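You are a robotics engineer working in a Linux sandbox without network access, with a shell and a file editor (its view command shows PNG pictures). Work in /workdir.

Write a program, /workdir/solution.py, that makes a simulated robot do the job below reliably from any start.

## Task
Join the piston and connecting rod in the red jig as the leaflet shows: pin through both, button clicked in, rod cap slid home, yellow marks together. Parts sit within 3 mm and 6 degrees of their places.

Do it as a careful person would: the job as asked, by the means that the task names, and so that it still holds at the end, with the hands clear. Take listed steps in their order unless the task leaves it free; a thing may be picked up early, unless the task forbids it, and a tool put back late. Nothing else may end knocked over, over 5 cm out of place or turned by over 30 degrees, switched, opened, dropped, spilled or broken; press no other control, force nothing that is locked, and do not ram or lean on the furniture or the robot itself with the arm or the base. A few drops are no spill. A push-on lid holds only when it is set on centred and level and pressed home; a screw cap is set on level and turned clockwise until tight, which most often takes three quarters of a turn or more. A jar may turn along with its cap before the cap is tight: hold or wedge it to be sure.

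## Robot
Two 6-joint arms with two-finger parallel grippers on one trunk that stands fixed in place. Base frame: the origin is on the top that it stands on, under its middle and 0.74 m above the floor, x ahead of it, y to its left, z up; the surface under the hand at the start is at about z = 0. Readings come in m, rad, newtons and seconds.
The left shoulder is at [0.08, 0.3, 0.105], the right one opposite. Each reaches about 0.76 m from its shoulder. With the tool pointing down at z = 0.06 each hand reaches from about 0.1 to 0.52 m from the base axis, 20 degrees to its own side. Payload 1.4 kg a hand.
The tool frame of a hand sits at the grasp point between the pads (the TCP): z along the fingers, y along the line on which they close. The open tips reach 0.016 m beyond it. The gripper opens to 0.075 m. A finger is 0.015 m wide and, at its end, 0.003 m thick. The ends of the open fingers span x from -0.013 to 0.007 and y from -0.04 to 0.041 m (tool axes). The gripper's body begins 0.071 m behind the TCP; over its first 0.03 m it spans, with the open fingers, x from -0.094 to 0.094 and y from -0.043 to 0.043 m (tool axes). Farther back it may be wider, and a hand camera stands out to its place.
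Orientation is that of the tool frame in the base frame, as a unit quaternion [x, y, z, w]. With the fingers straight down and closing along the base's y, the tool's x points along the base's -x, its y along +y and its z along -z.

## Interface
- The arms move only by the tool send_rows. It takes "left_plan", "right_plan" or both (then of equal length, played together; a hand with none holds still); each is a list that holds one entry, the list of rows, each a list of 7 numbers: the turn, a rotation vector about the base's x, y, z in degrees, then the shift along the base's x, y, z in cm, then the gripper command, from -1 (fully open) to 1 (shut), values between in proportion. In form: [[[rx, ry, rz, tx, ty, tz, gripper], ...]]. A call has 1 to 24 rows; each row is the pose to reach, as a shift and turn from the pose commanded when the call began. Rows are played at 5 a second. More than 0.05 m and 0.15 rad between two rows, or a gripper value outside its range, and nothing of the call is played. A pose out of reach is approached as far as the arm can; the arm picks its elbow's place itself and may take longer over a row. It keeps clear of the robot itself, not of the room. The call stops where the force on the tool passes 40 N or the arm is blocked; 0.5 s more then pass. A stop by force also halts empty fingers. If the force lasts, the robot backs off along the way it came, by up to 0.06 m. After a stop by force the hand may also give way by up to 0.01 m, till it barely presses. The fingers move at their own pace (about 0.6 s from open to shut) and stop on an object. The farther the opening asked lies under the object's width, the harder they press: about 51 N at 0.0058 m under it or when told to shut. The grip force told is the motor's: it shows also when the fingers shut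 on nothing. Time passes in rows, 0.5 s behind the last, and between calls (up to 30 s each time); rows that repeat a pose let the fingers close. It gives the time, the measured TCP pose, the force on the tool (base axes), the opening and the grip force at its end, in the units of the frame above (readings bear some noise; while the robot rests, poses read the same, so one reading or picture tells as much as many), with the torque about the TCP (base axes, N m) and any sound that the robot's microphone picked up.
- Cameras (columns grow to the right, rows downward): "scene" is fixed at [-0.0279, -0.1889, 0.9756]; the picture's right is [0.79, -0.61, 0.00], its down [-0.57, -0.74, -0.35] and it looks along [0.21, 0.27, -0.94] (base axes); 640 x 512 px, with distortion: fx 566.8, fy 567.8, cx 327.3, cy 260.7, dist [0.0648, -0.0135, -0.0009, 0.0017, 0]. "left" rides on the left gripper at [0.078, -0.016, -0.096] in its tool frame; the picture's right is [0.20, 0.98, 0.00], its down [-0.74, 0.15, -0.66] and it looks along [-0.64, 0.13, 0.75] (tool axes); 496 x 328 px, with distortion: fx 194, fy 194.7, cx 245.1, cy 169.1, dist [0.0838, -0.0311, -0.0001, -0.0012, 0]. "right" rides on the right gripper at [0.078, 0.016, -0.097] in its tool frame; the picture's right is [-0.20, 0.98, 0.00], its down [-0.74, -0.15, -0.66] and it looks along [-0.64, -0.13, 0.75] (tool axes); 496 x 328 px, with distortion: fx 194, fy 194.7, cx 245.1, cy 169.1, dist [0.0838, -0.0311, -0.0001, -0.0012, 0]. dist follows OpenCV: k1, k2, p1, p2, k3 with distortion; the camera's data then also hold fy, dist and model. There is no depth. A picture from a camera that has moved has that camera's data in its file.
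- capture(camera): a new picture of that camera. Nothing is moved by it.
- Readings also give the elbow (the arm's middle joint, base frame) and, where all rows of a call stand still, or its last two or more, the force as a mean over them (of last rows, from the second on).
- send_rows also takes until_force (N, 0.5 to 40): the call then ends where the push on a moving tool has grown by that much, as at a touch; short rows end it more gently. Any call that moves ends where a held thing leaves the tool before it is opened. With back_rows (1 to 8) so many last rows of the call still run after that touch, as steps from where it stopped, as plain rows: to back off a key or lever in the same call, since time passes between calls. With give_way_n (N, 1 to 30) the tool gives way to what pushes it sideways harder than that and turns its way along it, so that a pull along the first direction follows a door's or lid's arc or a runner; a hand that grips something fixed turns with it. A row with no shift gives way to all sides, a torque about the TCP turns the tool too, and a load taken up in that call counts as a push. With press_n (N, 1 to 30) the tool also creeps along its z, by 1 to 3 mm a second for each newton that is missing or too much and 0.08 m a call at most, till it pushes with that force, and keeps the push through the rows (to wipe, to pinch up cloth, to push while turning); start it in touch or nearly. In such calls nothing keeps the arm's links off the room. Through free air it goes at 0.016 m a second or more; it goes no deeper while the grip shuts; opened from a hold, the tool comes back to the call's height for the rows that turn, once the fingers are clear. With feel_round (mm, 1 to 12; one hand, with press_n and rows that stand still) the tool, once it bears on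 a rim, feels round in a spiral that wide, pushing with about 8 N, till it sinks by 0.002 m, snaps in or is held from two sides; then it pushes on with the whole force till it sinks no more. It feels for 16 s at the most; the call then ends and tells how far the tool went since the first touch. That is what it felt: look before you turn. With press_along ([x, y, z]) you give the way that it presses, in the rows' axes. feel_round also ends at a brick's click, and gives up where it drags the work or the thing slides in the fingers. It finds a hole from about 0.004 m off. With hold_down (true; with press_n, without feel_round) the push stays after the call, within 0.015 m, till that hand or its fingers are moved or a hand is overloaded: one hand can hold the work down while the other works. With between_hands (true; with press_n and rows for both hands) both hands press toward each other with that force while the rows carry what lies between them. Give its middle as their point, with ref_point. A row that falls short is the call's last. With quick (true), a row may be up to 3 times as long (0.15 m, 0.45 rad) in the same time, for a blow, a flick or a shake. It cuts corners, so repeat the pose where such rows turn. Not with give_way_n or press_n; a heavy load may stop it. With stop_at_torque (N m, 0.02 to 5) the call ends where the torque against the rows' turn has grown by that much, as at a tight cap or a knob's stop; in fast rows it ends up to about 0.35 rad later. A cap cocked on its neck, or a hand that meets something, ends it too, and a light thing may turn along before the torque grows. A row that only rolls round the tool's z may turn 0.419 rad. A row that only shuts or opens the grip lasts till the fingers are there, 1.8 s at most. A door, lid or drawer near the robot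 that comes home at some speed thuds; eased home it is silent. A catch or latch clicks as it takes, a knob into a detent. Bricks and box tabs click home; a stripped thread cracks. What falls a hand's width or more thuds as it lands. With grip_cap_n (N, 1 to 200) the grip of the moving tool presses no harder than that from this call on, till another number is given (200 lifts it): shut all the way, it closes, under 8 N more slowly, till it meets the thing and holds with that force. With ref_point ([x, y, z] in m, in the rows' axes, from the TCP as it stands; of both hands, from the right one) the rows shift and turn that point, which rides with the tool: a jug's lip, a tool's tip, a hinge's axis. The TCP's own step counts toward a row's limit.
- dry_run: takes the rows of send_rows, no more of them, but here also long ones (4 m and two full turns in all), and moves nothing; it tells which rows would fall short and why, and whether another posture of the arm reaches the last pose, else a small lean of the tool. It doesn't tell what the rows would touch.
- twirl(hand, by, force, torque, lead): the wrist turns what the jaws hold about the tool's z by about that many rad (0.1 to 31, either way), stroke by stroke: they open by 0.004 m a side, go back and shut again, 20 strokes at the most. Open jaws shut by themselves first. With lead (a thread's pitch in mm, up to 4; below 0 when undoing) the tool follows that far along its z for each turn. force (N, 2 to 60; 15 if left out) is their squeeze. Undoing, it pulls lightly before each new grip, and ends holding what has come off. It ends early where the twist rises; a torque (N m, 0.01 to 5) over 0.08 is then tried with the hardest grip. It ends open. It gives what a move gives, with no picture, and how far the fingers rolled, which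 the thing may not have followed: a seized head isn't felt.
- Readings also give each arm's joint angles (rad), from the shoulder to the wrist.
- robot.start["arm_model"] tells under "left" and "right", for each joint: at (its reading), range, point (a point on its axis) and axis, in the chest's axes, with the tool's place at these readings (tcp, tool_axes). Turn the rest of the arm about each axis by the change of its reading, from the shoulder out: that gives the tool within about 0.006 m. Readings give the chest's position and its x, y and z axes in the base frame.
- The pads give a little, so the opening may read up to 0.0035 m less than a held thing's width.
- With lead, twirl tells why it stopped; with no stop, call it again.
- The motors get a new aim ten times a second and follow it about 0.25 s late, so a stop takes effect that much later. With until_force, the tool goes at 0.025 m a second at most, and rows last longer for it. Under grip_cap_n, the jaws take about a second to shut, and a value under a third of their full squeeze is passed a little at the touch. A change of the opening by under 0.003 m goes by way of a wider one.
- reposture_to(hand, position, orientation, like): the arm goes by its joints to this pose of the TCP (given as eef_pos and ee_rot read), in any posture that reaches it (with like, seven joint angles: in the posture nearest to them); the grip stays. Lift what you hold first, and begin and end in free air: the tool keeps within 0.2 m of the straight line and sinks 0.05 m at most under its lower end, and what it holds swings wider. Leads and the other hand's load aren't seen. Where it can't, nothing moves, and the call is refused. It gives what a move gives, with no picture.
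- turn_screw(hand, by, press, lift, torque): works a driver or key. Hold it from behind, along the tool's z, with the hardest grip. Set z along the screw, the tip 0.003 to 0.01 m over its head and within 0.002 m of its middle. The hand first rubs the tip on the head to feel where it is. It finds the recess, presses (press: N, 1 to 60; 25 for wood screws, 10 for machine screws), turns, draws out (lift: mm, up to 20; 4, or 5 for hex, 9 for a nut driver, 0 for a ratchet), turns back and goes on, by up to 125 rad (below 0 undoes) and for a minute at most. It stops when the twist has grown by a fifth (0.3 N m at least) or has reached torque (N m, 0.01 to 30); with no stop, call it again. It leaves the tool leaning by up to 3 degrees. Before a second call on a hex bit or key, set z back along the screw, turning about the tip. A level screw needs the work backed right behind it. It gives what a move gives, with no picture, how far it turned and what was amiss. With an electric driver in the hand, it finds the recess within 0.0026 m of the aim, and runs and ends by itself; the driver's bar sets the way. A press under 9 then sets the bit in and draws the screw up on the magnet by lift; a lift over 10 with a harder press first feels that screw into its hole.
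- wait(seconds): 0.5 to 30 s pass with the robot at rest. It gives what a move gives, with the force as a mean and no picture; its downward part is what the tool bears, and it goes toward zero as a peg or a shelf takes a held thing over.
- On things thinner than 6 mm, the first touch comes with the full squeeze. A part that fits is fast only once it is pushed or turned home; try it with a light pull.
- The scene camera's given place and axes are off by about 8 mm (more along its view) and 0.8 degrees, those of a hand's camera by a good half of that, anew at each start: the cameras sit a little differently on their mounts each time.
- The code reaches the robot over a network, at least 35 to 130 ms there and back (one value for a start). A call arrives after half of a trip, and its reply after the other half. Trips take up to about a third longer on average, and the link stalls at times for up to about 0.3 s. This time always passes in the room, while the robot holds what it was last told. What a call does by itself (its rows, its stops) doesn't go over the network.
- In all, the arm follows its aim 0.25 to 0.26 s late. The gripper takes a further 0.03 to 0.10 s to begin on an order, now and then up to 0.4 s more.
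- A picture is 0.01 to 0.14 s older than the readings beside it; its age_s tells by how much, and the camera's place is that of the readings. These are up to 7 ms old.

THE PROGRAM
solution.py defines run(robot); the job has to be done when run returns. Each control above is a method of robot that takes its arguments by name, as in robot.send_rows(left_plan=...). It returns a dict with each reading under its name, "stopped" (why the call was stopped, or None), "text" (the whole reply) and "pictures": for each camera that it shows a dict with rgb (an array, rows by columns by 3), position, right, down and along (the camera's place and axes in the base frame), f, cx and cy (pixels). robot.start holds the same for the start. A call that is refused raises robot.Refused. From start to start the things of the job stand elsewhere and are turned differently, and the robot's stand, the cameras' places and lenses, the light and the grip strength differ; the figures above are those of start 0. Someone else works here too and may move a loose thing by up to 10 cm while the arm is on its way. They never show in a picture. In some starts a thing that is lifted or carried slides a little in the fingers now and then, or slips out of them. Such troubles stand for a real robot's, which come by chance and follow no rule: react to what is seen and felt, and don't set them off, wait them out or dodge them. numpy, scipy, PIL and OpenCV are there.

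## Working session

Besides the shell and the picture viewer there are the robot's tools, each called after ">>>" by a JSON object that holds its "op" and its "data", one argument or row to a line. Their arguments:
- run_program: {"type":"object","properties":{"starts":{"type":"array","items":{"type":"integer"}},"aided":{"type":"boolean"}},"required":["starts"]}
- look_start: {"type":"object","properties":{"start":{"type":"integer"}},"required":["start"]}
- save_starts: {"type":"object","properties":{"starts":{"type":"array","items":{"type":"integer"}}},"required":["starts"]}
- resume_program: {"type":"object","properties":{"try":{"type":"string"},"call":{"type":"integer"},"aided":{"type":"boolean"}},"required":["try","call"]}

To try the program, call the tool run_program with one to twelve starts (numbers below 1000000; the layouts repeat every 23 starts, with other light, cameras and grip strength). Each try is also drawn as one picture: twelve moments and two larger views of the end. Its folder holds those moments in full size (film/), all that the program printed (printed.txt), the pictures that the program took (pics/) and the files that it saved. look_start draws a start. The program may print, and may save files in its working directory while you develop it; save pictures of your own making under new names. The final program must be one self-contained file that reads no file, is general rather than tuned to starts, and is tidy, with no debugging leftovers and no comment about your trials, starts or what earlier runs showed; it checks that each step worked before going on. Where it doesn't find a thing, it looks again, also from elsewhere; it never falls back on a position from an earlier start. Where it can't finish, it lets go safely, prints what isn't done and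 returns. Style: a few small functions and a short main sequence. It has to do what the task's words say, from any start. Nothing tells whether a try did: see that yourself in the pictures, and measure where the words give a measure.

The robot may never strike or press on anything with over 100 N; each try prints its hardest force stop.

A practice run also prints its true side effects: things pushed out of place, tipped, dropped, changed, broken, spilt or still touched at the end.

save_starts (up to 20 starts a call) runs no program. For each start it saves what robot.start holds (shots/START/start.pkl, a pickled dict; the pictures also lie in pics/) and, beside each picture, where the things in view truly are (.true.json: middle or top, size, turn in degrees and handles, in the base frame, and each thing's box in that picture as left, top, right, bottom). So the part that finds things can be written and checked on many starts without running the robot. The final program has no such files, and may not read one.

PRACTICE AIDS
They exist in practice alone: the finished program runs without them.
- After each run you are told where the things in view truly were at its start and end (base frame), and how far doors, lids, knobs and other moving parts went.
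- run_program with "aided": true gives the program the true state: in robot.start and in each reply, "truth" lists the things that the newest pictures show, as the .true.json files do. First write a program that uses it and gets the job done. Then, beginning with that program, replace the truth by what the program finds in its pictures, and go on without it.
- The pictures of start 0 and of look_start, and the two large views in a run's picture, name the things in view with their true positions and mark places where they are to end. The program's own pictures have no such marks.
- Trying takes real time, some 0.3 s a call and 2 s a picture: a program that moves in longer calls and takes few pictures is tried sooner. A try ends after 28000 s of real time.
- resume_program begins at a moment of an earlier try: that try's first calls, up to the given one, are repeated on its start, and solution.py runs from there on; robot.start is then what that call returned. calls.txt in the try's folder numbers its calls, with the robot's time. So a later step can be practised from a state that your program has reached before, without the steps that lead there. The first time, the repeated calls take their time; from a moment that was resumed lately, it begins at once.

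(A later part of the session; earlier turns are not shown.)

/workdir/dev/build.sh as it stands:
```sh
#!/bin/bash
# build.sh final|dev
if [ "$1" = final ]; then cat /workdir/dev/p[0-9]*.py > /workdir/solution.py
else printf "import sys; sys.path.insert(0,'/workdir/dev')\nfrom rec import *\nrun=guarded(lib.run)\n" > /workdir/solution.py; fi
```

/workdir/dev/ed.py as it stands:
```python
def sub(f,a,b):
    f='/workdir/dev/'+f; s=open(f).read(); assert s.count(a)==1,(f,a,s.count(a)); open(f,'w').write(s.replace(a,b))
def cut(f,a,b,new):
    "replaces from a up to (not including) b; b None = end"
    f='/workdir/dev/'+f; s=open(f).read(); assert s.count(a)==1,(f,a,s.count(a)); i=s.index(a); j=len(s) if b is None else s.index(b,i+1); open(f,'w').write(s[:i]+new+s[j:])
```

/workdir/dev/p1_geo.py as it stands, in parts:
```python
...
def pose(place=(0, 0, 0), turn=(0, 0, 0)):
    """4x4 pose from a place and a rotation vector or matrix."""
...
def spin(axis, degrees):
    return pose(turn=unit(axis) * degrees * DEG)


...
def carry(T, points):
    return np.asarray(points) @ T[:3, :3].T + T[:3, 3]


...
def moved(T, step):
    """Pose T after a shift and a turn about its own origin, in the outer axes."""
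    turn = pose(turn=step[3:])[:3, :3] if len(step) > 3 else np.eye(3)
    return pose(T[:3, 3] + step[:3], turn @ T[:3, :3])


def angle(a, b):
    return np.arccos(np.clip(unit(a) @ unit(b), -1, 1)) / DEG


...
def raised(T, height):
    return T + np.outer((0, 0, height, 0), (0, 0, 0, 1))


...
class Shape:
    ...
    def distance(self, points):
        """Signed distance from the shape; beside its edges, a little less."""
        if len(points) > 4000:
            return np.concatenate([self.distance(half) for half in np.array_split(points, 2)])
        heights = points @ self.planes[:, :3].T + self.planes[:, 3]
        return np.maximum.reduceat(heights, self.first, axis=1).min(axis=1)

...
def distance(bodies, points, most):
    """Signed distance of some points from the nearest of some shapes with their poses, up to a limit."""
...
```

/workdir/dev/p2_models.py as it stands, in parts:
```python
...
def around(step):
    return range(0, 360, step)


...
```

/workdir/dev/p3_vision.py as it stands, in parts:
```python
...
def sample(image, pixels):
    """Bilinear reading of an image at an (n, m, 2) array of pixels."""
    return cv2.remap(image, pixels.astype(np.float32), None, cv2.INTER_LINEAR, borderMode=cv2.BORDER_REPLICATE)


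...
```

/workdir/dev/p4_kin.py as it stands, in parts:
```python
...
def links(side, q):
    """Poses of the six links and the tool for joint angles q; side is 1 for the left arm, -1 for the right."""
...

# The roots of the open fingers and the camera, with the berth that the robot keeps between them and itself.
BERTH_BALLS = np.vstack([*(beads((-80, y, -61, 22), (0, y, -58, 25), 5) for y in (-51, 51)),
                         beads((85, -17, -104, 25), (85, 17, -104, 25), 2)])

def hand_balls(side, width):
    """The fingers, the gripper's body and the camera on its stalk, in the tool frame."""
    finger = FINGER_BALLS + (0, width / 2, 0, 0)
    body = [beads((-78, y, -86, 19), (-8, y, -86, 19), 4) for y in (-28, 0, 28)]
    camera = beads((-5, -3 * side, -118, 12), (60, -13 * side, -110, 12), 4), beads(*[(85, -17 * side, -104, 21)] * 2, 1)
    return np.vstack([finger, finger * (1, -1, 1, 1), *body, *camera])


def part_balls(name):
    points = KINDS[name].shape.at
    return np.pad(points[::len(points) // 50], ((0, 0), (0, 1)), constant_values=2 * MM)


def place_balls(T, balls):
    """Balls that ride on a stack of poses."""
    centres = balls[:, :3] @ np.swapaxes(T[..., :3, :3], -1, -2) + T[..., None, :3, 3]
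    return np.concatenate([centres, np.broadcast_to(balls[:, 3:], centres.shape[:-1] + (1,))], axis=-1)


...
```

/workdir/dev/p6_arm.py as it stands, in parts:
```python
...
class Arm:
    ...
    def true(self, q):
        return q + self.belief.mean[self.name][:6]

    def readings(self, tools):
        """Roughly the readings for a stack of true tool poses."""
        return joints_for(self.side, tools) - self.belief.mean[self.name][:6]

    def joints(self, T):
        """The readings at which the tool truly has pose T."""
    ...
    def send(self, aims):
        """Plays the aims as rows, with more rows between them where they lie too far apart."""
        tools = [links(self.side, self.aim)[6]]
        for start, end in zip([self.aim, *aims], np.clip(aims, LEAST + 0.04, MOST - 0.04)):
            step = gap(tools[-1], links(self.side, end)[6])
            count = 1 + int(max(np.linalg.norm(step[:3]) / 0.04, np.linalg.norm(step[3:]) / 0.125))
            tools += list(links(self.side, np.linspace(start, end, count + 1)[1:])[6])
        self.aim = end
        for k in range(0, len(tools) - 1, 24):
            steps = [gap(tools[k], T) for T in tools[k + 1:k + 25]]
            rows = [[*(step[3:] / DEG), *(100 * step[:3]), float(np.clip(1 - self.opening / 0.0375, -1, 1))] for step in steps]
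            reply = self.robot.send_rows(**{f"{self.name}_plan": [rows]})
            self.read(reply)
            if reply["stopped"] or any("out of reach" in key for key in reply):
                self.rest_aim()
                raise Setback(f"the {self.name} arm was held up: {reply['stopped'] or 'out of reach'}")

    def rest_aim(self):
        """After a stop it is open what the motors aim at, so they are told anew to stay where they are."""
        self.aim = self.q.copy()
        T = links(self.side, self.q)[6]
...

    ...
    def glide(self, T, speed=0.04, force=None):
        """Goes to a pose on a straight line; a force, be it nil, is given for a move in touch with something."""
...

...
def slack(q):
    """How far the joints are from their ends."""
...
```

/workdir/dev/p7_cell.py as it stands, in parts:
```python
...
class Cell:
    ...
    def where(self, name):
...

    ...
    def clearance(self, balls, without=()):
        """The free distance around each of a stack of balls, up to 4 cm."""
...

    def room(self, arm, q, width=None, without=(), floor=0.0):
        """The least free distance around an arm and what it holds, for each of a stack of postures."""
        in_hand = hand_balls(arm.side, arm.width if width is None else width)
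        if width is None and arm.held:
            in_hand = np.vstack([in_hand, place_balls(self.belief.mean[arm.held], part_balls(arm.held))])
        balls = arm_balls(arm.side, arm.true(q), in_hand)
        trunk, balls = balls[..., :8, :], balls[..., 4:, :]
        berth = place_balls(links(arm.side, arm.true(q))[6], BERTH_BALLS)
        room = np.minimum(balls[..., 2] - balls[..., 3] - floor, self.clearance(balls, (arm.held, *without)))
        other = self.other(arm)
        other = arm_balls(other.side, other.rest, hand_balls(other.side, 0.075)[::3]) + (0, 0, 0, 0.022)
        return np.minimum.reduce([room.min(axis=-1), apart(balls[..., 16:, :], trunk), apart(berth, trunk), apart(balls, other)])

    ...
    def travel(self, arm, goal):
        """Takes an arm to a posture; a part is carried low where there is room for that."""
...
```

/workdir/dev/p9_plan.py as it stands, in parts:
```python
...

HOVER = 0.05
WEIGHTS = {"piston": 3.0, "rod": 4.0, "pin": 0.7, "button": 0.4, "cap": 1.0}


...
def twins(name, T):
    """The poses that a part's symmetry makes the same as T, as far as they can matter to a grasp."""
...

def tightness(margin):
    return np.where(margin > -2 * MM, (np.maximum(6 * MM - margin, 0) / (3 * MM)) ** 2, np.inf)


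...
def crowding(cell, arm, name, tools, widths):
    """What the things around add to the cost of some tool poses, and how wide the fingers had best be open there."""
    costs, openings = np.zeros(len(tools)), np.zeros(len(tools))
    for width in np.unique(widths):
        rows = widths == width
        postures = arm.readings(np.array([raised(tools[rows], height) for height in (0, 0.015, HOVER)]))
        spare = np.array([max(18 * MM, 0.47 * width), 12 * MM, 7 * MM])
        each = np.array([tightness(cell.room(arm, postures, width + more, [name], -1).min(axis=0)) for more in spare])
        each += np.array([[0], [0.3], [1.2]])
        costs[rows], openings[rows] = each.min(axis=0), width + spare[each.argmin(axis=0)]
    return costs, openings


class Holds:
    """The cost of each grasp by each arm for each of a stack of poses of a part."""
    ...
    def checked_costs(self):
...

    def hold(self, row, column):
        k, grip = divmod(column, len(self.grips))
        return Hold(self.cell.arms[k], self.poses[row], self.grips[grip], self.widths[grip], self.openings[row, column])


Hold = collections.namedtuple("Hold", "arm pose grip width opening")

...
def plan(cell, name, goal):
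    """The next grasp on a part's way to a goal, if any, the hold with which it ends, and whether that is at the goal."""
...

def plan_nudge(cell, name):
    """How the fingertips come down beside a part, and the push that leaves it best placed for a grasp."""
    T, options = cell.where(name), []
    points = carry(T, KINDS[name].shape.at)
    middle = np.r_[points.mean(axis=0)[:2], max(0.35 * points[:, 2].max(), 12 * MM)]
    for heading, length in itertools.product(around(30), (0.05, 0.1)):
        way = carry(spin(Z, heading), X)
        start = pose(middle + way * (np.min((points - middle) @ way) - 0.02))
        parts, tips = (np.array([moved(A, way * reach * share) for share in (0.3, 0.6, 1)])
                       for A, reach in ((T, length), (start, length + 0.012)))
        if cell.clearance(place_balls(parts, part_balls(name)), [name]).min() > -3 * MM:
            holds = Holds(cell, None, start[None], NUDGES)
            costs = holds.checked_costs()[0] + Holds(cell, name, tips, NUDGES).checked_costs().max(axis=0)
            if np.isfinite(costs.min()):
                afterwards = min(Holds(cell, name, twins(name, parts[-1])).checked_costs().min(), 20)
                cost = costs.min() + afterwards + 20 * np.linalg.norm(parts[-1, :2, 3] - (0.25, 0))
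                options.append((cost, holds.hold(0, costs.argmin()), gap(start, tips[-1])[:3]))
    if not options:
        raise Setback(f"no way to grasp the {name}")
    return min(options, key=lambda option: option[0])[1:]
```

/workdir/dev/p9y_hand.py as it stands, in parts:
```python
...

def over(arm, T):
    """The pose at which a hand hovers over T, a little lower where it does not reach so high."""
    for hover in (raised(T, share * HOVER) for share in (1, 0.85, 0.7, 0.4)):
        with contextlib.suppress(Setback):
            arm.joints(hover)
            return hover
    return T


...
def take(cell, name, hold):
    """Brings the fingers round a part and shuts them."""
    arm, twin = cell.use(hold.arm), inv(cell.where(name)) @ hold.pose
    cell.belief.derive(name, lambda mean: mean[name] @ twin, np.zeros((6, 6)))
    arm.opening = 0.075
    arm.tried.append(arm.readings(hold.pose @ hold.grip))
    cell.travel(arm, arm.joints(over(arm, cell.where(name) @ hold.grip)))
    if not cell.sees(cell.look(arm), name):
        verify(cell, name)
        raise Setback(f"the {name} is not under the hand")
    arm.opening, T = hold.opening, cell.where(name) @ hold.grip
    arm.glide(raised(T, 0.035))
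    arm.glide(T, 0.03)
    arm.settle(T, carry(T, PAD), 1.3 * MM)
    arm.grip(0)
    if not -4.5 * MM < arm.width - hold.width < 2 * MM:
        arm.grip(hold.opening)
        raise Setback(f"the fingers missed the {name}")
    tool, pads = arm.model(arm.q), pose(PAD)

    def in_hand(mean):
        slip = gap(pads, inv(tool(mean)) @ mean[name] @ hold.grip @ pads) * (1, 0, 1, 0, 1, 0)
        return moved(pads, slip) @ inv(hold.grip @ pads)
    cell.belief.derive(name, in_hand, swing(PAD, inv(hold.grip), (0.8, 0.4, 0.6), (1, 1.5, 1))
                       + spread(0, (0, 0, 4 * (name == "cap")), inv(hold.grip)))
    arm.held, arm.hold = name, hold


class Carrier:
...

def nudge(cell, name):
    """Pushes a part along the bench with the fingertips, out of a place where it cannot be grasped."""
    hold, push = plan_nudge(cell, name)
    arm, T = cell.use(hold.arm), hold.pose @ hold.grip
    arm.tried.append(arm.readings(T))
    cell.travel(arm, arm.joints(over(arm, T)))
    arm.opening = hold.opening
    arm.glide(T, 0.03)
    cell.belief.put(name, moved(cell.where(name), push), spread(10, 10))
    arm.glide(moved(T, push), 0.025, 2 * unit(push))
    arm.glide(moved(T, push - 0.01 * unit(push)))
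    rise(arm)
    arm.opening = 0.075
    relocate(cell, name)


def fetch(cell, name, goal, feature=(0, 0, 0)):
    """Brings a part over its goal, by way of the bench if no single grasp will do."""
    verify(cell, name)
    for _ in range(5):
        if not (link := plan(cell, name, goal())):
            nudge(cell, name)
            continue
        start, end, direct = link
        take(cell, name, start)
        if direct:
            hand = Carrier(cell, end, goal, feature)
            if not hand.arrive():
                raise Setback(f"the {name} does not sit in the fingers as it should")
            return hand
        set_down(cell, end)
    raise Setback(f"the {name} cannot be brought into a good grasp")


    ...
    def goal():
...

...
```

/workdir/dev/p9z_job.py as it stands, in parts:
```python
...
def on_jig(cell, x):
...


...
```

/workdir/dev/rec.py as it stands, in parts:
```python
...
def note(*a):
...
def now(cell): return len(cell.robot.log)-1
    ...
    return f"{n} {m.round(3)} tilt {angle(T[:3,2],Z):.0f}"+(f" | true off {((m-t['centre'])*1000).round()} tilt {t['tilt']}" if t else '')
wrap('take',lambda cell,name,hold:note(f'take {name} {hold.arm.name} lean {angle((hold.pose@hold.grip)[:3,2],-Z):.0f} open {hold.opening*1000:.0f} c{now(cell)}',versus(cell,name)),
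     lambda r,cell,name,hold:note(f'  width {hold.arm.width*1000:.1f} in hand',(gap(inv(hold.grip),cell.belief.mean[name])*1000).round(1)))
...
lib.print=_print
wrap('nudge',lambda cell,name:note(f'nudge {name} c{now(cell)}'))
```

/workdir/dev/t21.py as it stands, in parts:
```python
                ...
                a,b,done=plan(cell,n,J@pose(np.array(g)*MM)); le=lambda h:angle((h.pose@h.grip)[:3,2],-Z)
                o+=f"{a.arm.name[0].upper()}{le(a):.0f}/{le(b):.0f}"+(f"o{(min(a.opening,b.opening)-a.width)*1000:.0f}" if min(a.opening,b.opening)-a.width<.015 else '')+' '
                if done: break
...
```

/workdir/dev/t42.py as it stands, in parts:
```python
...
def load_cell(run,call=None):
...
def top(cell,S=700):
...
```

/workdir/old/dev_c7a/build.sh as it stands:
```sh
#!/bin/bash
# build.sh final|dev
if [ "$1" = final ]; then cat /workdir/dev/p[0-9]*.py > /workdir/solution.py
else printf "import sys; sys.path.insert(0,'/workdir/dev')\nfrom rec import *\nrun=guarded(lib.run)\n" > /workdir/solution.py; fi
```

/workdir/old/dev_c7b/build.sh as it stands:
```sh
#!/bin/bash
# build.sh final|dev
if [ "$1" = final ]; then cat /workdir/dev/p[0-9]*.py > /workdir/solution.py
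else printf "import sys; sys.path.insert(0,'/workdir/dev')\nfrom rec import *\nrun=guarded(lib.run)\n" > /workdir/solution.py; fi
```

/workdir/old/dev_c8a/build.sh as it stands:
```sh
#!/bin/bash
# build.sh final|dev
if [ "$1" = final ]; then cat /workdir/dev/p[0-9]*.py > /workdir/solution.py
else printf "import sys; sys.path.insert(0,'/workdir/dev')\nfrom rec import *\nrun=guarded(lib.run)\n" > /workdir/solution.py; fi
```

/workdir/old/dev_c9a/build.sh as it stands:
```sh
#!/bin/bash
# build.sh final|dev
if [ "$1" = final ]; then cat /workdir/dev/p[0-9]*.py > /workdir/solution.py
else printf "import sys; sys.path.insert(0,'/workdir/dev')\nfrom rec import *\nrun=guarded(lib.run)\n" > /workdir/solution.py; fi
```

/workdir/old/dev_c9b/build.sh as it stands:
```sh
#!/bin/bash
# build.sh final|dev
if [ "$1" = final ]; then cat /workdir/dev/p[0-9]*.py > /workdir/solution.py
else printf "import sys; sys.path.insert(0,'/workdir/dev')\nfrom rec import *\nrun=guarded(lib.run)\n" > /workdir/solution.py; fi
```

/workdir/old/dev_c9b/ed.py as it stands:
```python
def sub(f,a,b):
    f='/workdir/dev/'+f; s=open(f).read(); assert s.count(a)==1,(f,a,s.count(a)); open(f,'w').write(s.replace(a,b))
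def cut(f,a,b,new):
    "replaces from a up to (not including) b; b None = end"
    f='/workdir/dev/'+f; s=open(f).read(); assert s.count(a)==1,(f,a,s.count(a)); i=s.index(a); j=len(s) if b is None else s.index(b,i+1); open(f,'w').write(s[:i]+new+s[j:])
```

```bash
cd /workdir/dev; cat > /tmp/e4.py <<'EOF'
from ed import *
cut('p4_kin.py','\n# The roots of the open fingers','\n\ndef hand_balls','')
sub('p4_kin.py','''def part_balls(name):''','''# What the robot keeps free round each ball of a hand as it nears its own arm; the camera needs less.
BERTH = np.outer(np.where(hand_balls(1, 0)[:, 2] < -0.1, 4, 18), (0, 0, 0, MM))


def part_balls(name):''')
sub('p7_cell.py','''        if width is None and arm.held:
''','''        berth = place_balls(links(arm.side, arm.true(q))[6], in_hand + BERTH)
        if width is None and arm.held:
''')
sub('p7_cell.py','''        berth = place_balls(links(arm.side, arm.true(q))[6], BERTH_BALLS)
''','')
sub('p9y_hand.py','''    arm.opening = 0.075
    arm.tried.append(arm.readings(hold.pose @ hold.grip))
    cell.travel(arm, arm.joints(over(arm, cell.where(name) @ hold.grip)))
''','''    hover = arm.joints(over(arm, cell.where(name) @ hold.grip))
    arm.opening = 0.075 if cell.room(arm, hover, 0.075) > 6 * MM else hold.opening
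    arm.tried.append(arm.readings(hold.pose @ hold.grip))
    cell.travel(arm, hover)
''')
sub('p9_plan.py','''        return Hold(self.cell.arms[k], self.poses[row], self.grips[grip], self.widths[grip], self.openings[row, column])
''','''        return Hold(self.cell.arms[k], self.poses[row], self.grips[grip], self.widths[grip],
                    self.openings[row, column], self.costs[row, column])
''')
sub('p9_plan.py','"arm pose grip width opening"','"arm pose grip width opening cost"')
sub('t21.py','''{le(b):.0f}"+''','''{le(b):.0f}"+(f"c{a.cost:.0f}/{b.cost:.0f}" if max(a.cost,b.cost)>3 else '')+''')
EOF
./r /tmp/e4.py; sed -n '/^FINGER_BALLS/,/^def part_balls/p' p4_kin.py; sed -n 50,70p t21.py; (timeout 560 ./r t21.py 0 1 2 3 4 5 6 7 8 9 10 > /tmp/a.txt 2>&1 & timeout 560 ./r t21.py 11 12 13 14 15 16 17 18 19 20 21 22 > /tmp/b.txt 2>&1; wait); cat /tmp/a.txt /tmp/b.txt | sed -E 's/ \([0-9]+s\)//g' | cut -c1-220
```

```text
FINGER_BALLS = finger_balls()


def hand_balls(side, width):
    """The fingers, the gripper's body and the camera on its stalk, in the tool frame."""
    finger = FINGER_BALLS + (0, width / 2, 0, 0)
    body = [beads((-78, y, -86, 19), (-8, y, -86, 19), 4) for y in (-28, 0, 28)]
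    camera = beads((-5, -3 * side, -118, 12), (60, -13 * side, -110, 12), 4), beads(*[(85, -17 * side, -104, 21)] * 2, 1)
    return np.vstack([finger, finger * (1, -1, 1, 1), *body, *camera])


# What the robot keeps free round each ball of a hand as it nears its own arm; the camera needs less.
BERTH = np.outer(np.where(hand_balls(1, 0)[:, 2] < -0.1, 4, 18), (0, 0, 0, MM))


def part_balls(name):
                T=b.pose
                if n=='button':
                    tl=angle(T[:3,2],Z); T=T@spin(Y,-20 if 10<tl<30 else -15 if tl>100 else 0)
                cell.belief.mean[n]=T
        except (Setback,TypeError) as e: o+='FAIL '
        o+=f'({time.time()-t0:.0f}s)'
        if fin: cell.belief.mean[n]=J@pose(np.array(fin)*MM)
        else: cell.forget(n)
    print(o,flush=True)
0:  | pis L10/10 | rod L0/0 | pin L20/20 | but L10/10 | cap R0/0
1:  | pis L10/10 L10/10 | rod R10/10 | pin L0/0 L40/50c2/3 L10/10 | but R0/0c3/0 R30/40 L20/20 | cap R0/0
2:  | pis L33/10 | rod R0/0 | pin R20/20 | but L10/10 | cap R0/0c9/4 R0/0
3:  | pis L10/10 | rod L10/10 | pin R20/20 | but R20/20 | cap R0/0
4:  | pis L2/40 L10/10 | rod L0/0 | pin L30/30 | but R0/0 L20/20 | cap L0/0
5:  | pis L10/10 | rod L0/0 | pin R10/10 L20/20 | but R40/35 R30/40 L20/20 | cap R10/10
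6:  | pis L10/10 L10/10 | rod L10/10 | pin R30/30 | but R30/30 | cap L0/0
7:  | pis L10/10 L10/10 | rod L0/0 | pin L30/30o12 | but L20/20c6/0o12 L20/20 | cap R0/0
8:  | pis L8/20 L10/10 | rod R10/10 | pin L20/20 | but R30/30 | cap R0/0
9:  | pis R20/20 | rod R0/0 | pin R0/0 R40/50c2/3 | but R40/35 R40/30 L20/20 | cap R30/30c7/5 R0/0
10:  | pis L10/10 | rod L0/0 L10/10 | pin L10/10 L40/50c2/3 L10/10 | but R30/30 | cap R0/0
11:  | pis L0/0 | rod R0/0 | pin R20/20 | but R20/20 | cap R10/10c4/0o12 R0/0
12:  | pis L10/10 L10/10 | rod L10/10 | pin R30/30 | but L20/20 | cap R0/0
13:  | pis L20/20 | rod R0/0 | pin R40/50c2/3o12 R10/10 | but R10/10 | cap R0/0
14:  | pis L0/0 L10/10 | rod L10/10 | pin L20/20 | but L10/10 | cap R0/0
15:  | pis L10/10 | rod L0/0 | pin R10/10 L20/20 | but R3/40 L20/20 | cap R0/0
16:  | pis L18/10 | rod L0/0 | pin L20/20 | but L30/30 | cap L0/0
17:  | pis L0/0 L10/10 | rod L0/0 | pin L20/20 | but L10/10 | cap R0/0o12
18:  | pis L35/55c9/5o7 L50/40c3/2 | rod R10/10 | pin R30/30 | but R30/45 L40/30 L20/20 | cap R0/0
19:  | pis L10/10 | rod L10/10 | pin R10/10 L20/20 | but L20/20 | cap R0/0 R0/0
20:  | pis R10/10 | rod R0/0 | pin R30/30 | but R20/20 | cap R30/30o12
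21:  | pis L20/20 | rod L0/0 | pin L20/20 | but L20/20 | cap L0/0 L0/0
22:  | pis L10/10 | rod L10/10 | pin R30/30 | but L0/0c4/2 | cap R20/20o7 R0/0
```

```bash
cd /workdir/dev; cat > /tmp/e5.py <<'EOF'
from ed import *
sub('p9_plan.py','''def plan_nudge(cell, name):
    """How the fingertips come down beside a part, and the push that leaves it best placed for a grasp."""
''','''def plan_nudge(cell, name, most):
    """How the fingertips come down beside a part and the push that leaves it best placed, if that costs at most so much."""
''')
cut('p9_plan.py','''            if np.isfinite(costs.min()):
                afterwards''',None,'''            cost = costs.min() + min(Holds(cell, name, twins(name, parts[-1])).checked_costs().min(), 20)
            if cost < most:
                cost += 20 * np.linalg.norm(parts[-1, :2, 3] - (0.25, 0))
                options.append((cost, holds.hold(0, costs.argmin()), gap(start, tips[-1])[:3]))
    return min(options, key=lambda option: option[0])[1:] if options else None
''')
sub('p9y_hand.py','''def nudge(cell, name):
    """Pushes a part along the bench with the fingertips, out of a place where it cannot be grasped."""
    hold, push = plan_nudge(cell, name)
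''','''def nudge(cell, name, hold, push):
    """Pushes a part along the bench with the fingertips, out of a place where it is hard to grasp."""
''')
sub('p9y_hand.py','''        if not (link := plan(cell, name, goal())):
            nudge(cell, name)
            continue
        start, end, direct = link
''','''        link = plan(cell, name, goal())
        cost = link[0].cost if link else np.inf
        if cost > 7 and (push := plan_nudge(cell, name, cost - 3)):
            nudge(cell, name, *push)
            continue
        if not link:
            break
        start, end, direct = link
''')
sub('p6_arm.py','''                self.rest_aim()
                raise''','''                self.tried += [self.q] * 2
                self.rest_aim()
                raise''')
sub('rec.py',"lambda cell,name:note(f'nudge {name} c{now(cell)}')","lambda cell,name,hold,push:note(f'nudge {name} {hold.arm.name} {push.round(3)} c{now(cell)}')")
sub('rec.py',"open {hold.opening*1000:.0f} c","open {hold.opening*1000:.0f} cost {hold.cost:.1f} c")
EOF
./r /tmp/e5.py; cat t42.py | head -20; cat > /tmp/b.py <<'EOF'
from t42 import *
cell=load_cell('027_start225',45); J=cell.where('jig'); n='piston'; le=lambda h:angle((h.pose@h.grip)[:3,2],-Z)
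for k in range(4):
    t0=time.time(); link=plan(cell,n,on_jig(cell,SEAT)); cost=link[0].cost if link else np.inf
    if link: print('plan',link[0].arm.name,le(link[0]),le(link[1]),link[0].cost,link[1].cost,link[0].opening,link[1].pose[:3,3].round(3),link[2])
    if cost>7 and (p:=plan_nudge(cell,n,cost-3)):
        print('nudge',p[0].arm.name,le(p[0]),p[0].cost,p[0].pose[:3,3].round(3),p[0].opening,p[1].round(3),time.time()-t0); cell.belief.mean[n]=moved(cell.where(n),p[1]*(1-.012/np.linalg.norm(p[1]))); continue
    if link[2]: break
    cell.belief.mean[n]=link[1].pose
EOF
./r /tmp/b.py
```

```text
"t42 run call name : why no grasp; top view"
from rec import *
def load_cell(run,call=None):
    cps=sorted(glob.glob(f'/workdir/runs/{run}/cp_*.pkl'),key=lambda f:int(f.split('_')[-1][:-4])); f=cps[-1] if call is None else f'/workdir/runs/{run}/cp_{call}.pkl'
    class Rb: Refused=ValueError; log=[0]
    return restore(Rb(),f)
def top(cell,S=700):
    im=np.full((int(.8*S),int(1.3*S),3),235,np.uint8); px=lambda p:np.c_[(.65-p[:,1])*S,(.7-p[:,0])*S].astype(np.int32)
    for sh,T in cell.bodies():
        if sh is BACKDROP or sh is FIXTURES:
            g=box(np.arange(-.1,.7,.008),np.arange(-.65,.65,.008),[.004]); P=g[sh.distance(carry(inv(T),g))<0]
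        else: P=carry(T,sh.at); P=P[P[:,2]<.3]
        for p in px(P): cv2.circle(im,p.tolist(),1,(0,0,0),-1)
    for y in(-.3,.3):
        for r in(.1,.2,.3,.4,.5): cv2.circle(im,px(np.array([[.06,y]]))[0].tolist(),int(r*S),(150,150,250),1)
    return im
if __name__=='__main__':
    ims=[]
    for a in sys.argv[1:]:
        run,call,name=a.split(':'); cell=load_cell(run,call or None); T=cell.where(name)
plan left 35.525382961879465 55.00000000011525 7.027344787381295 5.283631820084303 0.0578 [0.42  0.41  0.038] False
plan left 50.00000000004615 40.00000000009658 3.1028738025718865 1.69230298470425 0.064092 [0.371 0.239 0.038] False
plan left 10.000000000639867 9.981025330529535 0.5823999371462681 0.04396830610510397 0.064092 [0.257 0.136 0.051] True
```

```bash
cd /workdir/dev; cat > /tmp/b.py <<'EOF'
from t42 import *
cell=load_cell('027_start225',45); name='piston'; le=lambda h:angle((h.pose@h.grip)[:3,2],-Z)
T=cell.where(name); print(T.round(2))
points = carry(T, KINDS[name].shape.at)
middle = np.r_[points.mean(axis=0)[:2], max(0.35 * points[:, 2].max(), 12 * MM)]
for heading, length in itertools.product(around(30), (0.05, 0.1)):
    way = carry(spin(Z, heading), X)
    start = pose(middle + way * (np.min((points - middle) @ way) - 0.02))
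    parts, tips = (np.array([moved(A, way * reach * share) for share in (0.3, 0.6, 1)]) for A, reach in ((T, length), (start, length + 0.012)))
    if cell.clearance(place_balls(parts, part_balls(name)), [name]).min() > -3 * MM:
        holds = Holds(cell, None, start[None], NUDGES)
        a,b=holds.checked_costs()[0],Holds(cell, name, tips, NUDGES).checked_costs().max(axis=0); k=(a+b).argmin()
        print(heading,length,a[k].round(1),b[k].round(1),holds.hold(0,k).arm.name,round(le(holds.hold(0,k))),Holds(cell, name, twins(name, parts[-1])).checked_costs().min().round(1))
h=Holds(cell,name,T[None]); c=h.checked_costs()[0]
for k in np.argsort(c)[:8]:
    x=h.hold(0,k); print(x.arm.name,round(le(x)),x.cost.round(1),x.opening,x.width,(x.pose@x.grip)[:3,3].round(3),[cell.room(x.arm,x.arm.readings(raised(x.pose@x.grip,z)),x.opening,[name],-1).round(4) for z in(0,.015,.05)])
EOF
./r /tmp/b.py
```

```text
[[ 0.    0.1  -1.    0.16]
 [ 0.01 -1.   -0.09  0.31]
 [-1.   -0.01 -0.    0.02]
 [ 0.    0.    0.    1.  ]]
30 0.05 inf inf left 40 3.0
60 0.05 inf inf left 40 3.1
60 0.1 inf inf left 40 3.7
90 0.05 5.0 5.0 left 40 3.4
90 0.1 inf inf left 40 inf
120 0.05 2.7 0.9 left 20 3.7
240 0.05 0.8 0.9 left 20 inf
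270 0.05 1.1 1.2 left 20 inf
270 0.1 1.1 0.9 left 20 inf
300 0.05 inf inf left 40 inf
330 0.05 inf inf left 40 2.5
left 36 7.0 0.0578 0.0508 [0.164 0.273 0.027] [np.float64(0.0065), np.float64(0.0026), np.float64(0.0011)]
left 44 11.1 0.0578 0.0508 [0.158 0.341 0.026] [np.float64(0.007), np.float64(0.005), np.float64(-0.0008)]
left 91 inf 0.0 0.0436 [0.135 0.298 0.026] [np.float64(-0.0639), np.float64(-0.0625), np.float64(-0.0667)]
left 90 inf 0.0 0.0436 [0.134 0.299 0.026] [np.float64(-0.0698), np.float64(-0.067), np.float64(-0.0668)]
left 90 inf 0.0 0.0436 [0.133 0.305 0.026] [np.float64(-0.0652), np.float64(-0.0743), np.float64(-0.0807)]
left 90 inf 0.0 0.0436 [0.133 0.307 0.026] [np.float64(-0.0579), np.float64(-0.0634), np.float64(-0.069)]
left 90 inf 0.0 0.0436 [0.134 0.301 0.026] [np.float64(-0.0629), np.float64(-0.0691), np.float64(-0.0755)]
left 90 inf 0.0 0.0436 [0.133 0.303 0.026] [np.float64(-0.0626), np.float64(-0.0691), np.float64(-0.0722)]
```

```bash
cd /workdir/dev; cat > /tmp/e6.py <<'EOF'
from ed import *
sub('p9_plan.py','''        each += np.array([[0], [0.3], [1.2]])
''','''        each += np.array([[0], [0.3], [1.2]] if width < OVERHUNG else [[0], [np.inf], [np.inf]])
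''')
sub('p9_plan.py','''HOVER = 0.05
''','''HOVER = 0.05
OVERHUNG = 0.05  # The widest grasp is under the piston's crown, which the fingers only pass fully open.
''')
EOF
./r /tmp/e6.py; cat > /tmp/c.py <<'EOF'
from t42 import *
cell=load_cell('027_start225',45); name='piston'; le=lambda h:angle((h.pose@h.grip)[:3,2],-Z)
T0=cell.where(name); print([a.rest.round(2) for a in cell.arms])
for d in((0,0),(-.025,.043),(0,.05),(0,.1),(0,-.05),(0,-.1),(0,-.13),(.025,-.043),(.05,-.087)):
  for yaw in(0,30,-30):
    T=moved(T0,(*d,0,0,0,yaw*DEG)); h=Holds(cell,name,T[None]); c0=h.costs[0].copy(); c=h.checked_costs()[0]; o=f'{d} {yaw}: '
    for k in np.argsort(c0)[:4]:
        if np.isfinite(c0[k]):
            x=h.hold(0,k); o+=f"{x.arm.name[0]}{le(x):.0f} {c0[k]:.1f}>{c[k]:.1f} r{min(cell.room(x.arm,x.arm.readings(raised(x.pose@x.grip,z)),.075,[name],-1) for z in(0,.015,.05))*1000:.0f} | "
    print(o,f'best {c.min():.1f}')
cv2.imwrite('/workdir/v/a.png',top(cell))
EOF
./r /tmp/c.py
```

```text
[array([-1.  , -0.62,  1.78,  1.35,  1.57,  0.  ]), array([-0.6 , -0.62,  1.78,  1.35,  1.57,  0.  ])]
(0, 0) 0: l34 3.0>inf r-9 | l36 3.2>inf r-5 | l44 4.7>inf r-6 | l46 5.8>inf r-8 |  best inf
(0, 0) 30: l34 3.3>inf r-49 | l36 3.8>inf r-5 | l44 4.4>inf r-47 |  best inf
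(0, 0) -30: l36 3.3>inf r-44 | l34 3.6>3.7 r5 | l46 5.3>inf r-41 |  best 3.7
(-0.025, 0.043) 0: l36 3.5>inf r-48 | l34 3.6>3.8 r4 | l46 5.5>inf r-44 |  best 3.8
(-0.025, 0.043) 30: l34 3.2>inf r-18 | l36 3.3>inf r-13 | l44 4.8>inf r-15 |  best inf
(-0.025, 0.043) -30:  best inf
(0, 0.05) 0: l36 2.8>inf r-29 | l34 3.4>3.4 r14 | l46 5.0>inf r-27 |  best 3.4
(0, 0.05) 30: l34 2.8>inf r-6 | l36 3.1>3.1 r6 | l44 4.3>inf r-4 | l46 5.8>inf r-5 |  best 3.1
(0, 0.05) -30: l46 5.6>inf r-64 |  best inf
(0, 0.1) 0: l36 2.3>inf r-27 | l46 4.3>inf r-27 |  best inf
(0, 0.1) 30: l36 2.4>inf r-7 | l34 2.8>2.8 r9 | l46 4.7>inf r-12 |  best 2.8
(0, 0.1) -30:  best inf
(0, -0.05) 0: l34 3.0>inf r-40 | l36 3.7>inf r-7 | l44 4.1>inf r-38 |  best inf
(0, -0.05) 30:  best inf
(0, -0.05) -30: l34 2.9>inf r-12 | l36 3.0>inf r-3 | l44 4.7>inf r-12 | l46 5.6>9.5 r-0 |  best 9.5
(0, -0.1) 0: l34 2.9>inf r-45 | l44 3.8>inf r-42 |  best inf
(0, -0.1) 30:  best inf
(0, -0.1) -30: l34 2.3>inf r-6 | l36 3.3>3.3 r10 | l44 3.7>inf r-9 |  best 3.3
(0, -0.13) 0: l34 2.4>inf r-41 | l44 3.6>inf r-40 |  best inf
(0, -0.13) 30:  best inf
(0, -0.13) -30: l34 2.0>2.3 r4 | l44 3.2>inf r-6 | l36 3.8>3.8 r11 |  best 2.3
(0.025, -0.043) 0: l34 2.4>inf r-15 | l36 3.5>inf r-11 | l44 3.7>inf r-13 |  best inf
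(0.025, -0.043) 30: l34 3.5>inf r-55 | l44 4.2>inf r-51 |  best inf
(0.025, -0.043) -30: l36 2.6>3.6 r3 | l34 2.8>inf r-8 | l44 4.8>inf r-12 | l46 5.1>5.5 r4 |  best 3.6
(0.05, -0.087) 0: l34 2.0>8.1 r-1 | l44 3.1>inf r-9 |  best 8.1
(0.05, -0.087) 30: l34 2.9>inf r-46 | l44 4.6>inf r-45 |  best inf
(0.05, -0.087) -30: l34 2.2>inf r-4 | l36 2.5>inf r-8 | l44 3.8>inf r-21 | l46 5.4>inf r-14 |  best inf
```

View /workdir/v/a.png

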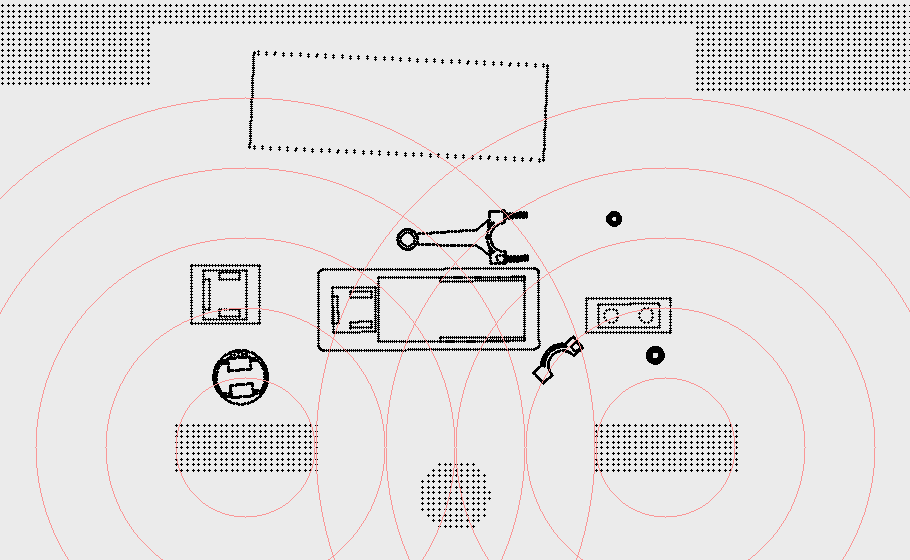

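```bash
cd /workdir/dev; cat > /tmp/c.py <<'EOF'
from t42 import *
cell=load_cell('027_start225',45); name='piston'; le=lambda h:angle((h.pose@h.grip)[:3,2],-Z)
T0=cell.where(name); arm=cell.arms[1]
for d in((0,0),(0,-.1)):
    T=moved(T0,(*d,0)); h=Holds(cell,name,T[None]); c0=h.costs[0].copy(); c=h.checked_costs()[0]; n=len(h.grips)
    for k,g in enumerate(h.grips):
        t=T@g
        if t[2,2]<-.5 and abs(t[2,1])<.3 and t[1,2]>0:
            q=arm.readings(t); B=place_balls(t,hand_balls(-1,.04))
            print(d,k,round(angle(t[:3,2],-Z)),t[:3,0].round(1),q.round(2),f'slack {slack(q):.2f} {slack(arm.readings(raised(t,.05))):.2f} low {(B[:,2]-B[:,3]).min():.3f}',c0[n+k].round(1),c[n+k].round(1))
EOF
./r /tmp/c.py
```

```text
(0, 0) 75 36 [-0.1  0.8  0.6] [1.31 0.69 1.57 0.31 1.38 2.84] slack -0.78 -0.78 low 0.012 inf inf
(0, 0) 76 46 [-0.1  0.7  0.7] [ 1.3   0.67  1.77 -0.03  1.32  2.86] slack -0.80 -0.80 low 0.000 inf inf
(0, 0) 77 56 [-0.1  0.6  0.8] [ 1.28  0.71  1.9  -0.38  1.27  2.9 ] slack -0.84 -0.84 low -0.018 inf inf
(0, -0.1) 75 36 [-0.1  0.8  0.6] [1.24 0.38 2.07 0.13 1.34 2.77] slack -0.72 -0.72 low 0.012 inf inf
(0, -0.1) 76 46 [-0.1  0.7  0.7] [ 1.22  0.39  2.23 -0.21  1.27  2.8 ] slack -0.74 -0.74 low 0.000 inf inf
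(0, -0.1) 77 56 [-0.1  0.6  0.8] [ 1.2   0.47  2.35 -0.57  1.2   2.85] slack -0.79 -0.79 low -0.018 inf inf
```

```bash
cd /workdir/dev; cat > /tmp/e7.py <<'EOF'
from ed import *
sub('p9_plan.py','''        each += np.array([[0], [0.3], [1.2]] if width < OVERHUNG else [[0], [np.inf], [np.inf]])
''','''        each += np.array([[0], [0.3], [1.2]])
''')
sub('p9_plan.py','''OVERHUNG = 0.05  # The widest grasp is under the piston's crown, which the fingers only pass fully open.
''','')
sub('p9_plan.py','''def tightness(margin):''','''def backed(tools, distance, width=0):
    """Tool poses short of a grasp: above it, but behind the widest, which reaches in under the piston's crown."""
    tools = tools.copy()
    tools[..., :3, 3] += distance * (-tools[..., :3, 2] if width > 50 * MM else Z)
    return tools


def tightness(margin):''')
sub('p9_plan.py','[raised(tools[rows], height) for height in (0, 0.015, HOVER)]','[backed(tools[rows], distance, width) for distance in (0, 0.015, HOVER)]')
sub('p9y_hand.py','''def over(arm, T):
    """The pose at which a hand hovers over T, a little lower where it does not reach so high."""
    for hover in (raised(T, share * HOVER) for share''','''def over(arm, T, width=0):
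    """The pose at which a hand hovers over T, a little lower where it does not reach so high."""
    for hover in (backed(T, share * HOVER, width) for share''')
sub('p9y_hand.py','hover = arm.joints(over(arm, cell.where(name) @ hold.grip))','hover = arm.joints(over(arm, cell.where(name) @ hold.grip, hold.width))')
sub('p9y_hand.py','arm.glide(raised(T, 0.035))','arm.glide(backed(T, 0.035, hold.width))')
EOF
./r /tmp/e7.py; cat > /tmp/b.py <<'EOF'
from t42 import *
cell=load_cell('027_start225',45); J=cell.where('jig'); n='piston'; le=lambda h:angle((h.pose@h.grip)[:3,2],-Z)
for k in range(4):
    t0=time.time(); link=plan(cell,n,on_jig(cell,SEAT)); cost=link[0].cost if link else np.inf
    if link:
        h=link[0]; T=h.pose@h.grip
        print('plan',h.arm.name,le(h),le(link[1]),h.cost,link[1].cost,h.opening,link[1].pose[:3,3].round(3),link[2])
        print([(cell.room(h.arm,h.arm.readings(backed(T,d,h.width)),w,[n],-1)*1000).round(1) for w in(h.opening,.075) for d in(0,.015,.035,.05)],'lift',[(cell.room(h.arm,h.arm.readings(raised(T,d)),h.width,[n],-1)*1000).round(1) for d in(0,.025,.05)])
        F=hand_balls(1,h.opening); print('own',[round(1000*(KINDS[n].shape.distance(carry(inv(h.pose)@backed(T,d,h.width),F[:,:3]))-F[:,3]).min(),1) for d in np.arange(0,.051,.005)])
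    if cost>7 and (p:=plan_nudge(cell,n,cost-3)):
        print('nudge',p[0].arm.name,le(p[0]),p[0].cost,p[0].pose[:3,3].round(3),p[0].opening,p[1].round(3),time.time()-t0); cell.belief.mean[n]=moved(cell.where(n),p[1]*(1-.012/np.linalg.norm(p[1]))); continue
    if link[2]: break
    cell.belief.mean[n]=link[1].pose
EOF
./r /tmp/b.py | sed 's/np.float64//g; s/np.float32//g'; grep -n "raised(" p[0-9]*.py
```

```text
plan left 44.476156104957624 45.00000000015961 4.95812223394559 3.192836318207869 0.0628 [0.42  0.327 0.038] False
[(6.9), (9.7), (13.9), (17.2), (1.5), (4.1), (9.0), (12.4)] lift [(8.0), (5.2), (1.4)]
own [(3.6), (3.8), (4.1), (4.8), (6.0), (8.1), (10.9), (13.6), (17.0), (20.4), (22.3)]
plan left 50.00000000004615 39.981017140123164 3.1028738025718865 1.503801405160694 0.064092 [0.257 0.136 0.051] True
[(13.8), (14.5), (23.3), (29.8), (11.2), (14.5), (21.9), (29.8)] lift [(14.6), (24.5), (32.6)]
own [(8.7), (5.4), (4.2), (4.2), (4.2), (4.2), (4.2), (4.2), (4.2), (4.2), (7.2)]
p1_geo.py:96:def raised(T, height):
p9_plan.py:86:    free = np.minimum(slack(postures), slack(arm.readings(raised(tools, HOVER))))
```

```bash
cd /workdir; dev/build.sh dev
```

```text
(no output)
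```

>>> {"op": "run_program", "data": {
  "starts": [246,247,248,249,251,252]
}}

```text
start 246: the program ran to its end; ended at 818 s after 274 calls; force stops 0; side effects: none; picture: runs/028_start246/film.png
truly, at the start (base frame, m): piston middle [0.345, 0.479, 0.039], turned 8.0 degrees; connecting rod middle [0.377, 0.204, 0.01], turned 92.0 degrees; gudgeon pin middle [0.129, -0.012, 0.024], turned 81.0 degrees; rod cap middle [0.427, 0.003, 0.01], turned -12.0 degrees; pin button middle [0.171, -0.189, 0.008], turned -116.0 degrees; leaflet middle [0.583, 0.266, 0.133], turned -89.0 degrees; rod nut carton middle [0.613, -0.299, 0.027], turned -88.0 degrees; rod nut carton middle [0.624, -0.387, 0.027], turned -87.0 degrees; rod nut carton middle [0.608, -0.475, 0.027], turned -86.0 degrees; scraper ring carton middle [0.623, 0.589, 0.04], turned -96.0 degrees
truly, at the end (base frame, m): piston middle [0.255, 0.24, 0.052], turned -90.0 degrees; connecting rod middle [0.255, 0.158, 0.051], turned -90.0 degrees; rod cap middle [0.255, 0.082, 0.052], turned -90.0 degrees; pin button middle [0.255, 0.236, 0.083], turned -107.0 degrees; rod nut carton middle [0.613, -0.299, 0.027], turned -88.0 degrees
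Setback: the left arm was held up: out of reach.
Setback: the fingers missed the cap.

start 247: the program ran to its end; ended at 871 s after 255 calls; force stops 0; side effects: none; picture: runs/028_start247/film.png
truly, at the start (base frame, m): piston middle [0.323, 0.509, 0.038], turned 85.0 degrees; connecting rod middle [0.36, 0.243, 0.01], turned -86.0 degrees; gudgeon pin middle [0.163, 0.077, 0.024], turned 159.0 degrees; rod cap middle [0.182, -0.191, 0.01], turned 163.0 degrees; pin button middle [0.162, -0.033, 0.008], turned -84.0 degrees; rod nut carton middle [0.613, -0.299, 0.027], turned -88.0 degrees; leaflet middle [0.591, 0.146, 0.133], turned -90.0 degrees; rod nut carton middle [0.624, -0.387, 0.027], turned -87.0 degrees; rod nut carton middle [0.608, -0.475, 0.027], turned -86.0 degrees; scraper ring carton middle [0.623, 0.589, 0.04], turned -96.0 degrees
truly, at the end (base frame, m): piston middle [0.255, 0.24, 0.052], turned -90.0 degrees; connecting rod middle [0.255, 0.158, 0.051], turned -90.0 degrees; rod cap middle [0.255, 0.082, 0.052], turned -90.0 degrees; pin button middle [0.255, 0.236, 0.083], turned -173.0 degrees; rod nut carton middle [0.613, -0.299, 0.027], turned -88.0 degrees

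start 248: the program ran to its end; ended at 963 s after 311 calls; force stops 0; side effects: none; picture: runs/028_start248/film.png
truly, at the start (base frame, m): piston middle [0.159, 0.305, 0.025], turned 5.0 degrees; connecting rod middle [0.357, -0.012, 0.01], turned -89.0 degrees; gudgeon pin middle [0.384, -0.228, 0.024], turned -117.0 degrees; rod cap middle [0.184, -0.147, 0.01], turned 41.0 degrees; pin button middle [0.187, -0.288, 0.008], turned -70.0 degrees; rod nut carton middle [0.613, -0.399, 0.027], turned -88.0 degrees; leaflet middle [0.571, 0.077, 0.133], turned -93.0 degrees; rod nut carton middle [0.608, -0.575, 0.027], turned -86.0 degrees; scraper ring carton middle [0.623, 0.582, 0.04], turned -86.0 degrees; scraper ring carton middle [0.62, 0.675, 0.04], turned -87.0 degrees
truly, at the end (base frame, m): piston middle [0.255, 0.14, 0.052], turned -90.0 degrees; connecting rod middle [0.255, 0.058, 0.051], turned -90.0 degrees; rod cap middle [0.255, -0.018, 0.052], turned -90.0 degrees; pin button middle [0.255, 0.136, 0.083], turned -161.0 degrees
Setback: the right arm was held up: out of reach.
Setback: the cap is not under the hand.

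start 249: the program ran to its end; ended at 829 s after 264 calls; force stops 0; side effects: none; picture: runs/028_start249/film.png
truly, at the start (base frame, m): piston middle [0.152, 0.171, 0.038], turned -70.0 degrees; connecting rod middle [0.384, 0.022, 0.01], turned -89.0 degrees; gudgeon pin middle [0.328, -0.256, 0.024], turned -104.0 degrees; rod cap middle [0.36, -0.2, 0.01], turned 114.0 degrees; pin button middle [0.31, -0.14, 0.008], turned -116.0 degrees; rod nut carton middle [0.613, -0.399, 0.027], turned -88.0 degrees; scraper ring carton middle [0.623, 0.489, 0.04], turned -96.0 degrees; rod nut carton middle [0.624, -0.487, 0.027], turned -87.0 degrees; leaflet middle [0.562, -0.016, 0.133], turned -91.0 degrees; rod nut carton middle [0.608, -0.575, 0.027], turned -86.0 degrees; scraper ring carton middle [0.623, 0.582, 0.04], turned -86.0 degrees; scraper ring carton middle [0.62, 0.675, 0.04], turned -87.0 degrees
truly, at the end (base frame, m): piston middle [0.255, 0.14, 0.052], turned -90.0 degrees; connecting rod middle [0.255, 0.058, 0.051], turned -90.0 degrees; rod cap middle [0.255, -0.018, 0.052], turned -90.0 degrees; pin button middle [0.255, 0.136, 0.083], turned -146.0 degrees

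start 251: the program ran to its end; ended at 889 s after 299 calls; force stops 0; side effects: none; picture: runs/028_start251/film.png
truly, at the start (base frame, m): piston middle [0.382, 0.431, 0.038], turned -150.0 degrees; connecting rod middle [0.363, 0.13, 0.01], turned -125.0 degrees; gudgeon pin middle [0.155, -0.015, 0.024], turned 87.0 degrees; rod cap middle [0.071, 0.094, 0.01], turned 125.0 degrees; pin button middle [0.177, 0.158, 0.008], turned 30.0 degrees; rod nut carton middle [0.293, -0.291, 0.027], turned -133.0 degrees; rod nut carton middle [0.238, -0.361, 0.027], turned -132.0 degrees; rod nut carton middle [0.165, -0.412, 0.027], turned -131.0 degrees; leaflet middle [0.623, 0.084, 0.133], turned -139.0 degrees
truly, at the end (base frame, m): piston middle [0.421, 0.342, 0.052], turned -135.0 degrees; connecting rod middle [0.363, 0.284, 0.051], turned -135.0 degrees; rod cap middle [0.309, 0.231, 0.052], turned -135.0 degrees; pin button middle [0.418, 0.34, 0.083], turned -104.0 degrees; rod nut carton middle [0.293, -0.291, 0.027], turned -133.0 degrees; rod nut carton middle [0.238, -0.361, 0.027], turned -132.0 degrees; rod nut carton middle [0.165, -0.412, 0.027], turned -131.0 degrees
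Setback: the fingers missed the button.

start 252: the program ran to its end; ended at 702 s after 240 calls; force stops 0; side effects: none; picture: runs/028_start252/film.png
truly, at the start (base frame, m): piston middle [0.337, 0.392, 0.038], turned -96.0 degrees; connecting rod middle [0.364, 0.031, 0.01], turned -76.0 degrees; gudgeon pin middle [0.383, -0.25, 0.024], turned -55.0 degrees; rod cap middle [0.077, -0.102, 0.01], turned -1.0 degrees; pin button middle [0.187, -0.077, 0.008], turned -124.0 degrees; rod nut carton middle [0.613, -0.399, 0.027], turned -88.0 degrees; rod nut carton middle [0.624, -0.487, 0.027], turned -87.0 degrees; leaflet middle [0.565, 0.017, 0.133], turned -83.0 degrees; rod nut carton middle [0.608, -0.575, 0.027], turned -86.0 degrees; scraper ring carton middle [0.623, 0.582, 0.04], turned -86.0 degrees; scraper ring carton middle [0.62, 0.675, 0.04], turned -87.0 degrees
truly, at the end (base frame, m): piston middle [0.255, 0.14, 0.052], turned -90.0 degrees; connecting rod middle [0.255, 0.058, 0.051], turned -90.0 degrees; rod cap middle [0.255, -0.018, 0.052], turned -90.0 degrees; pin button middle [0.255, 0.136, 0.083], turned -32.0 degrees
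```

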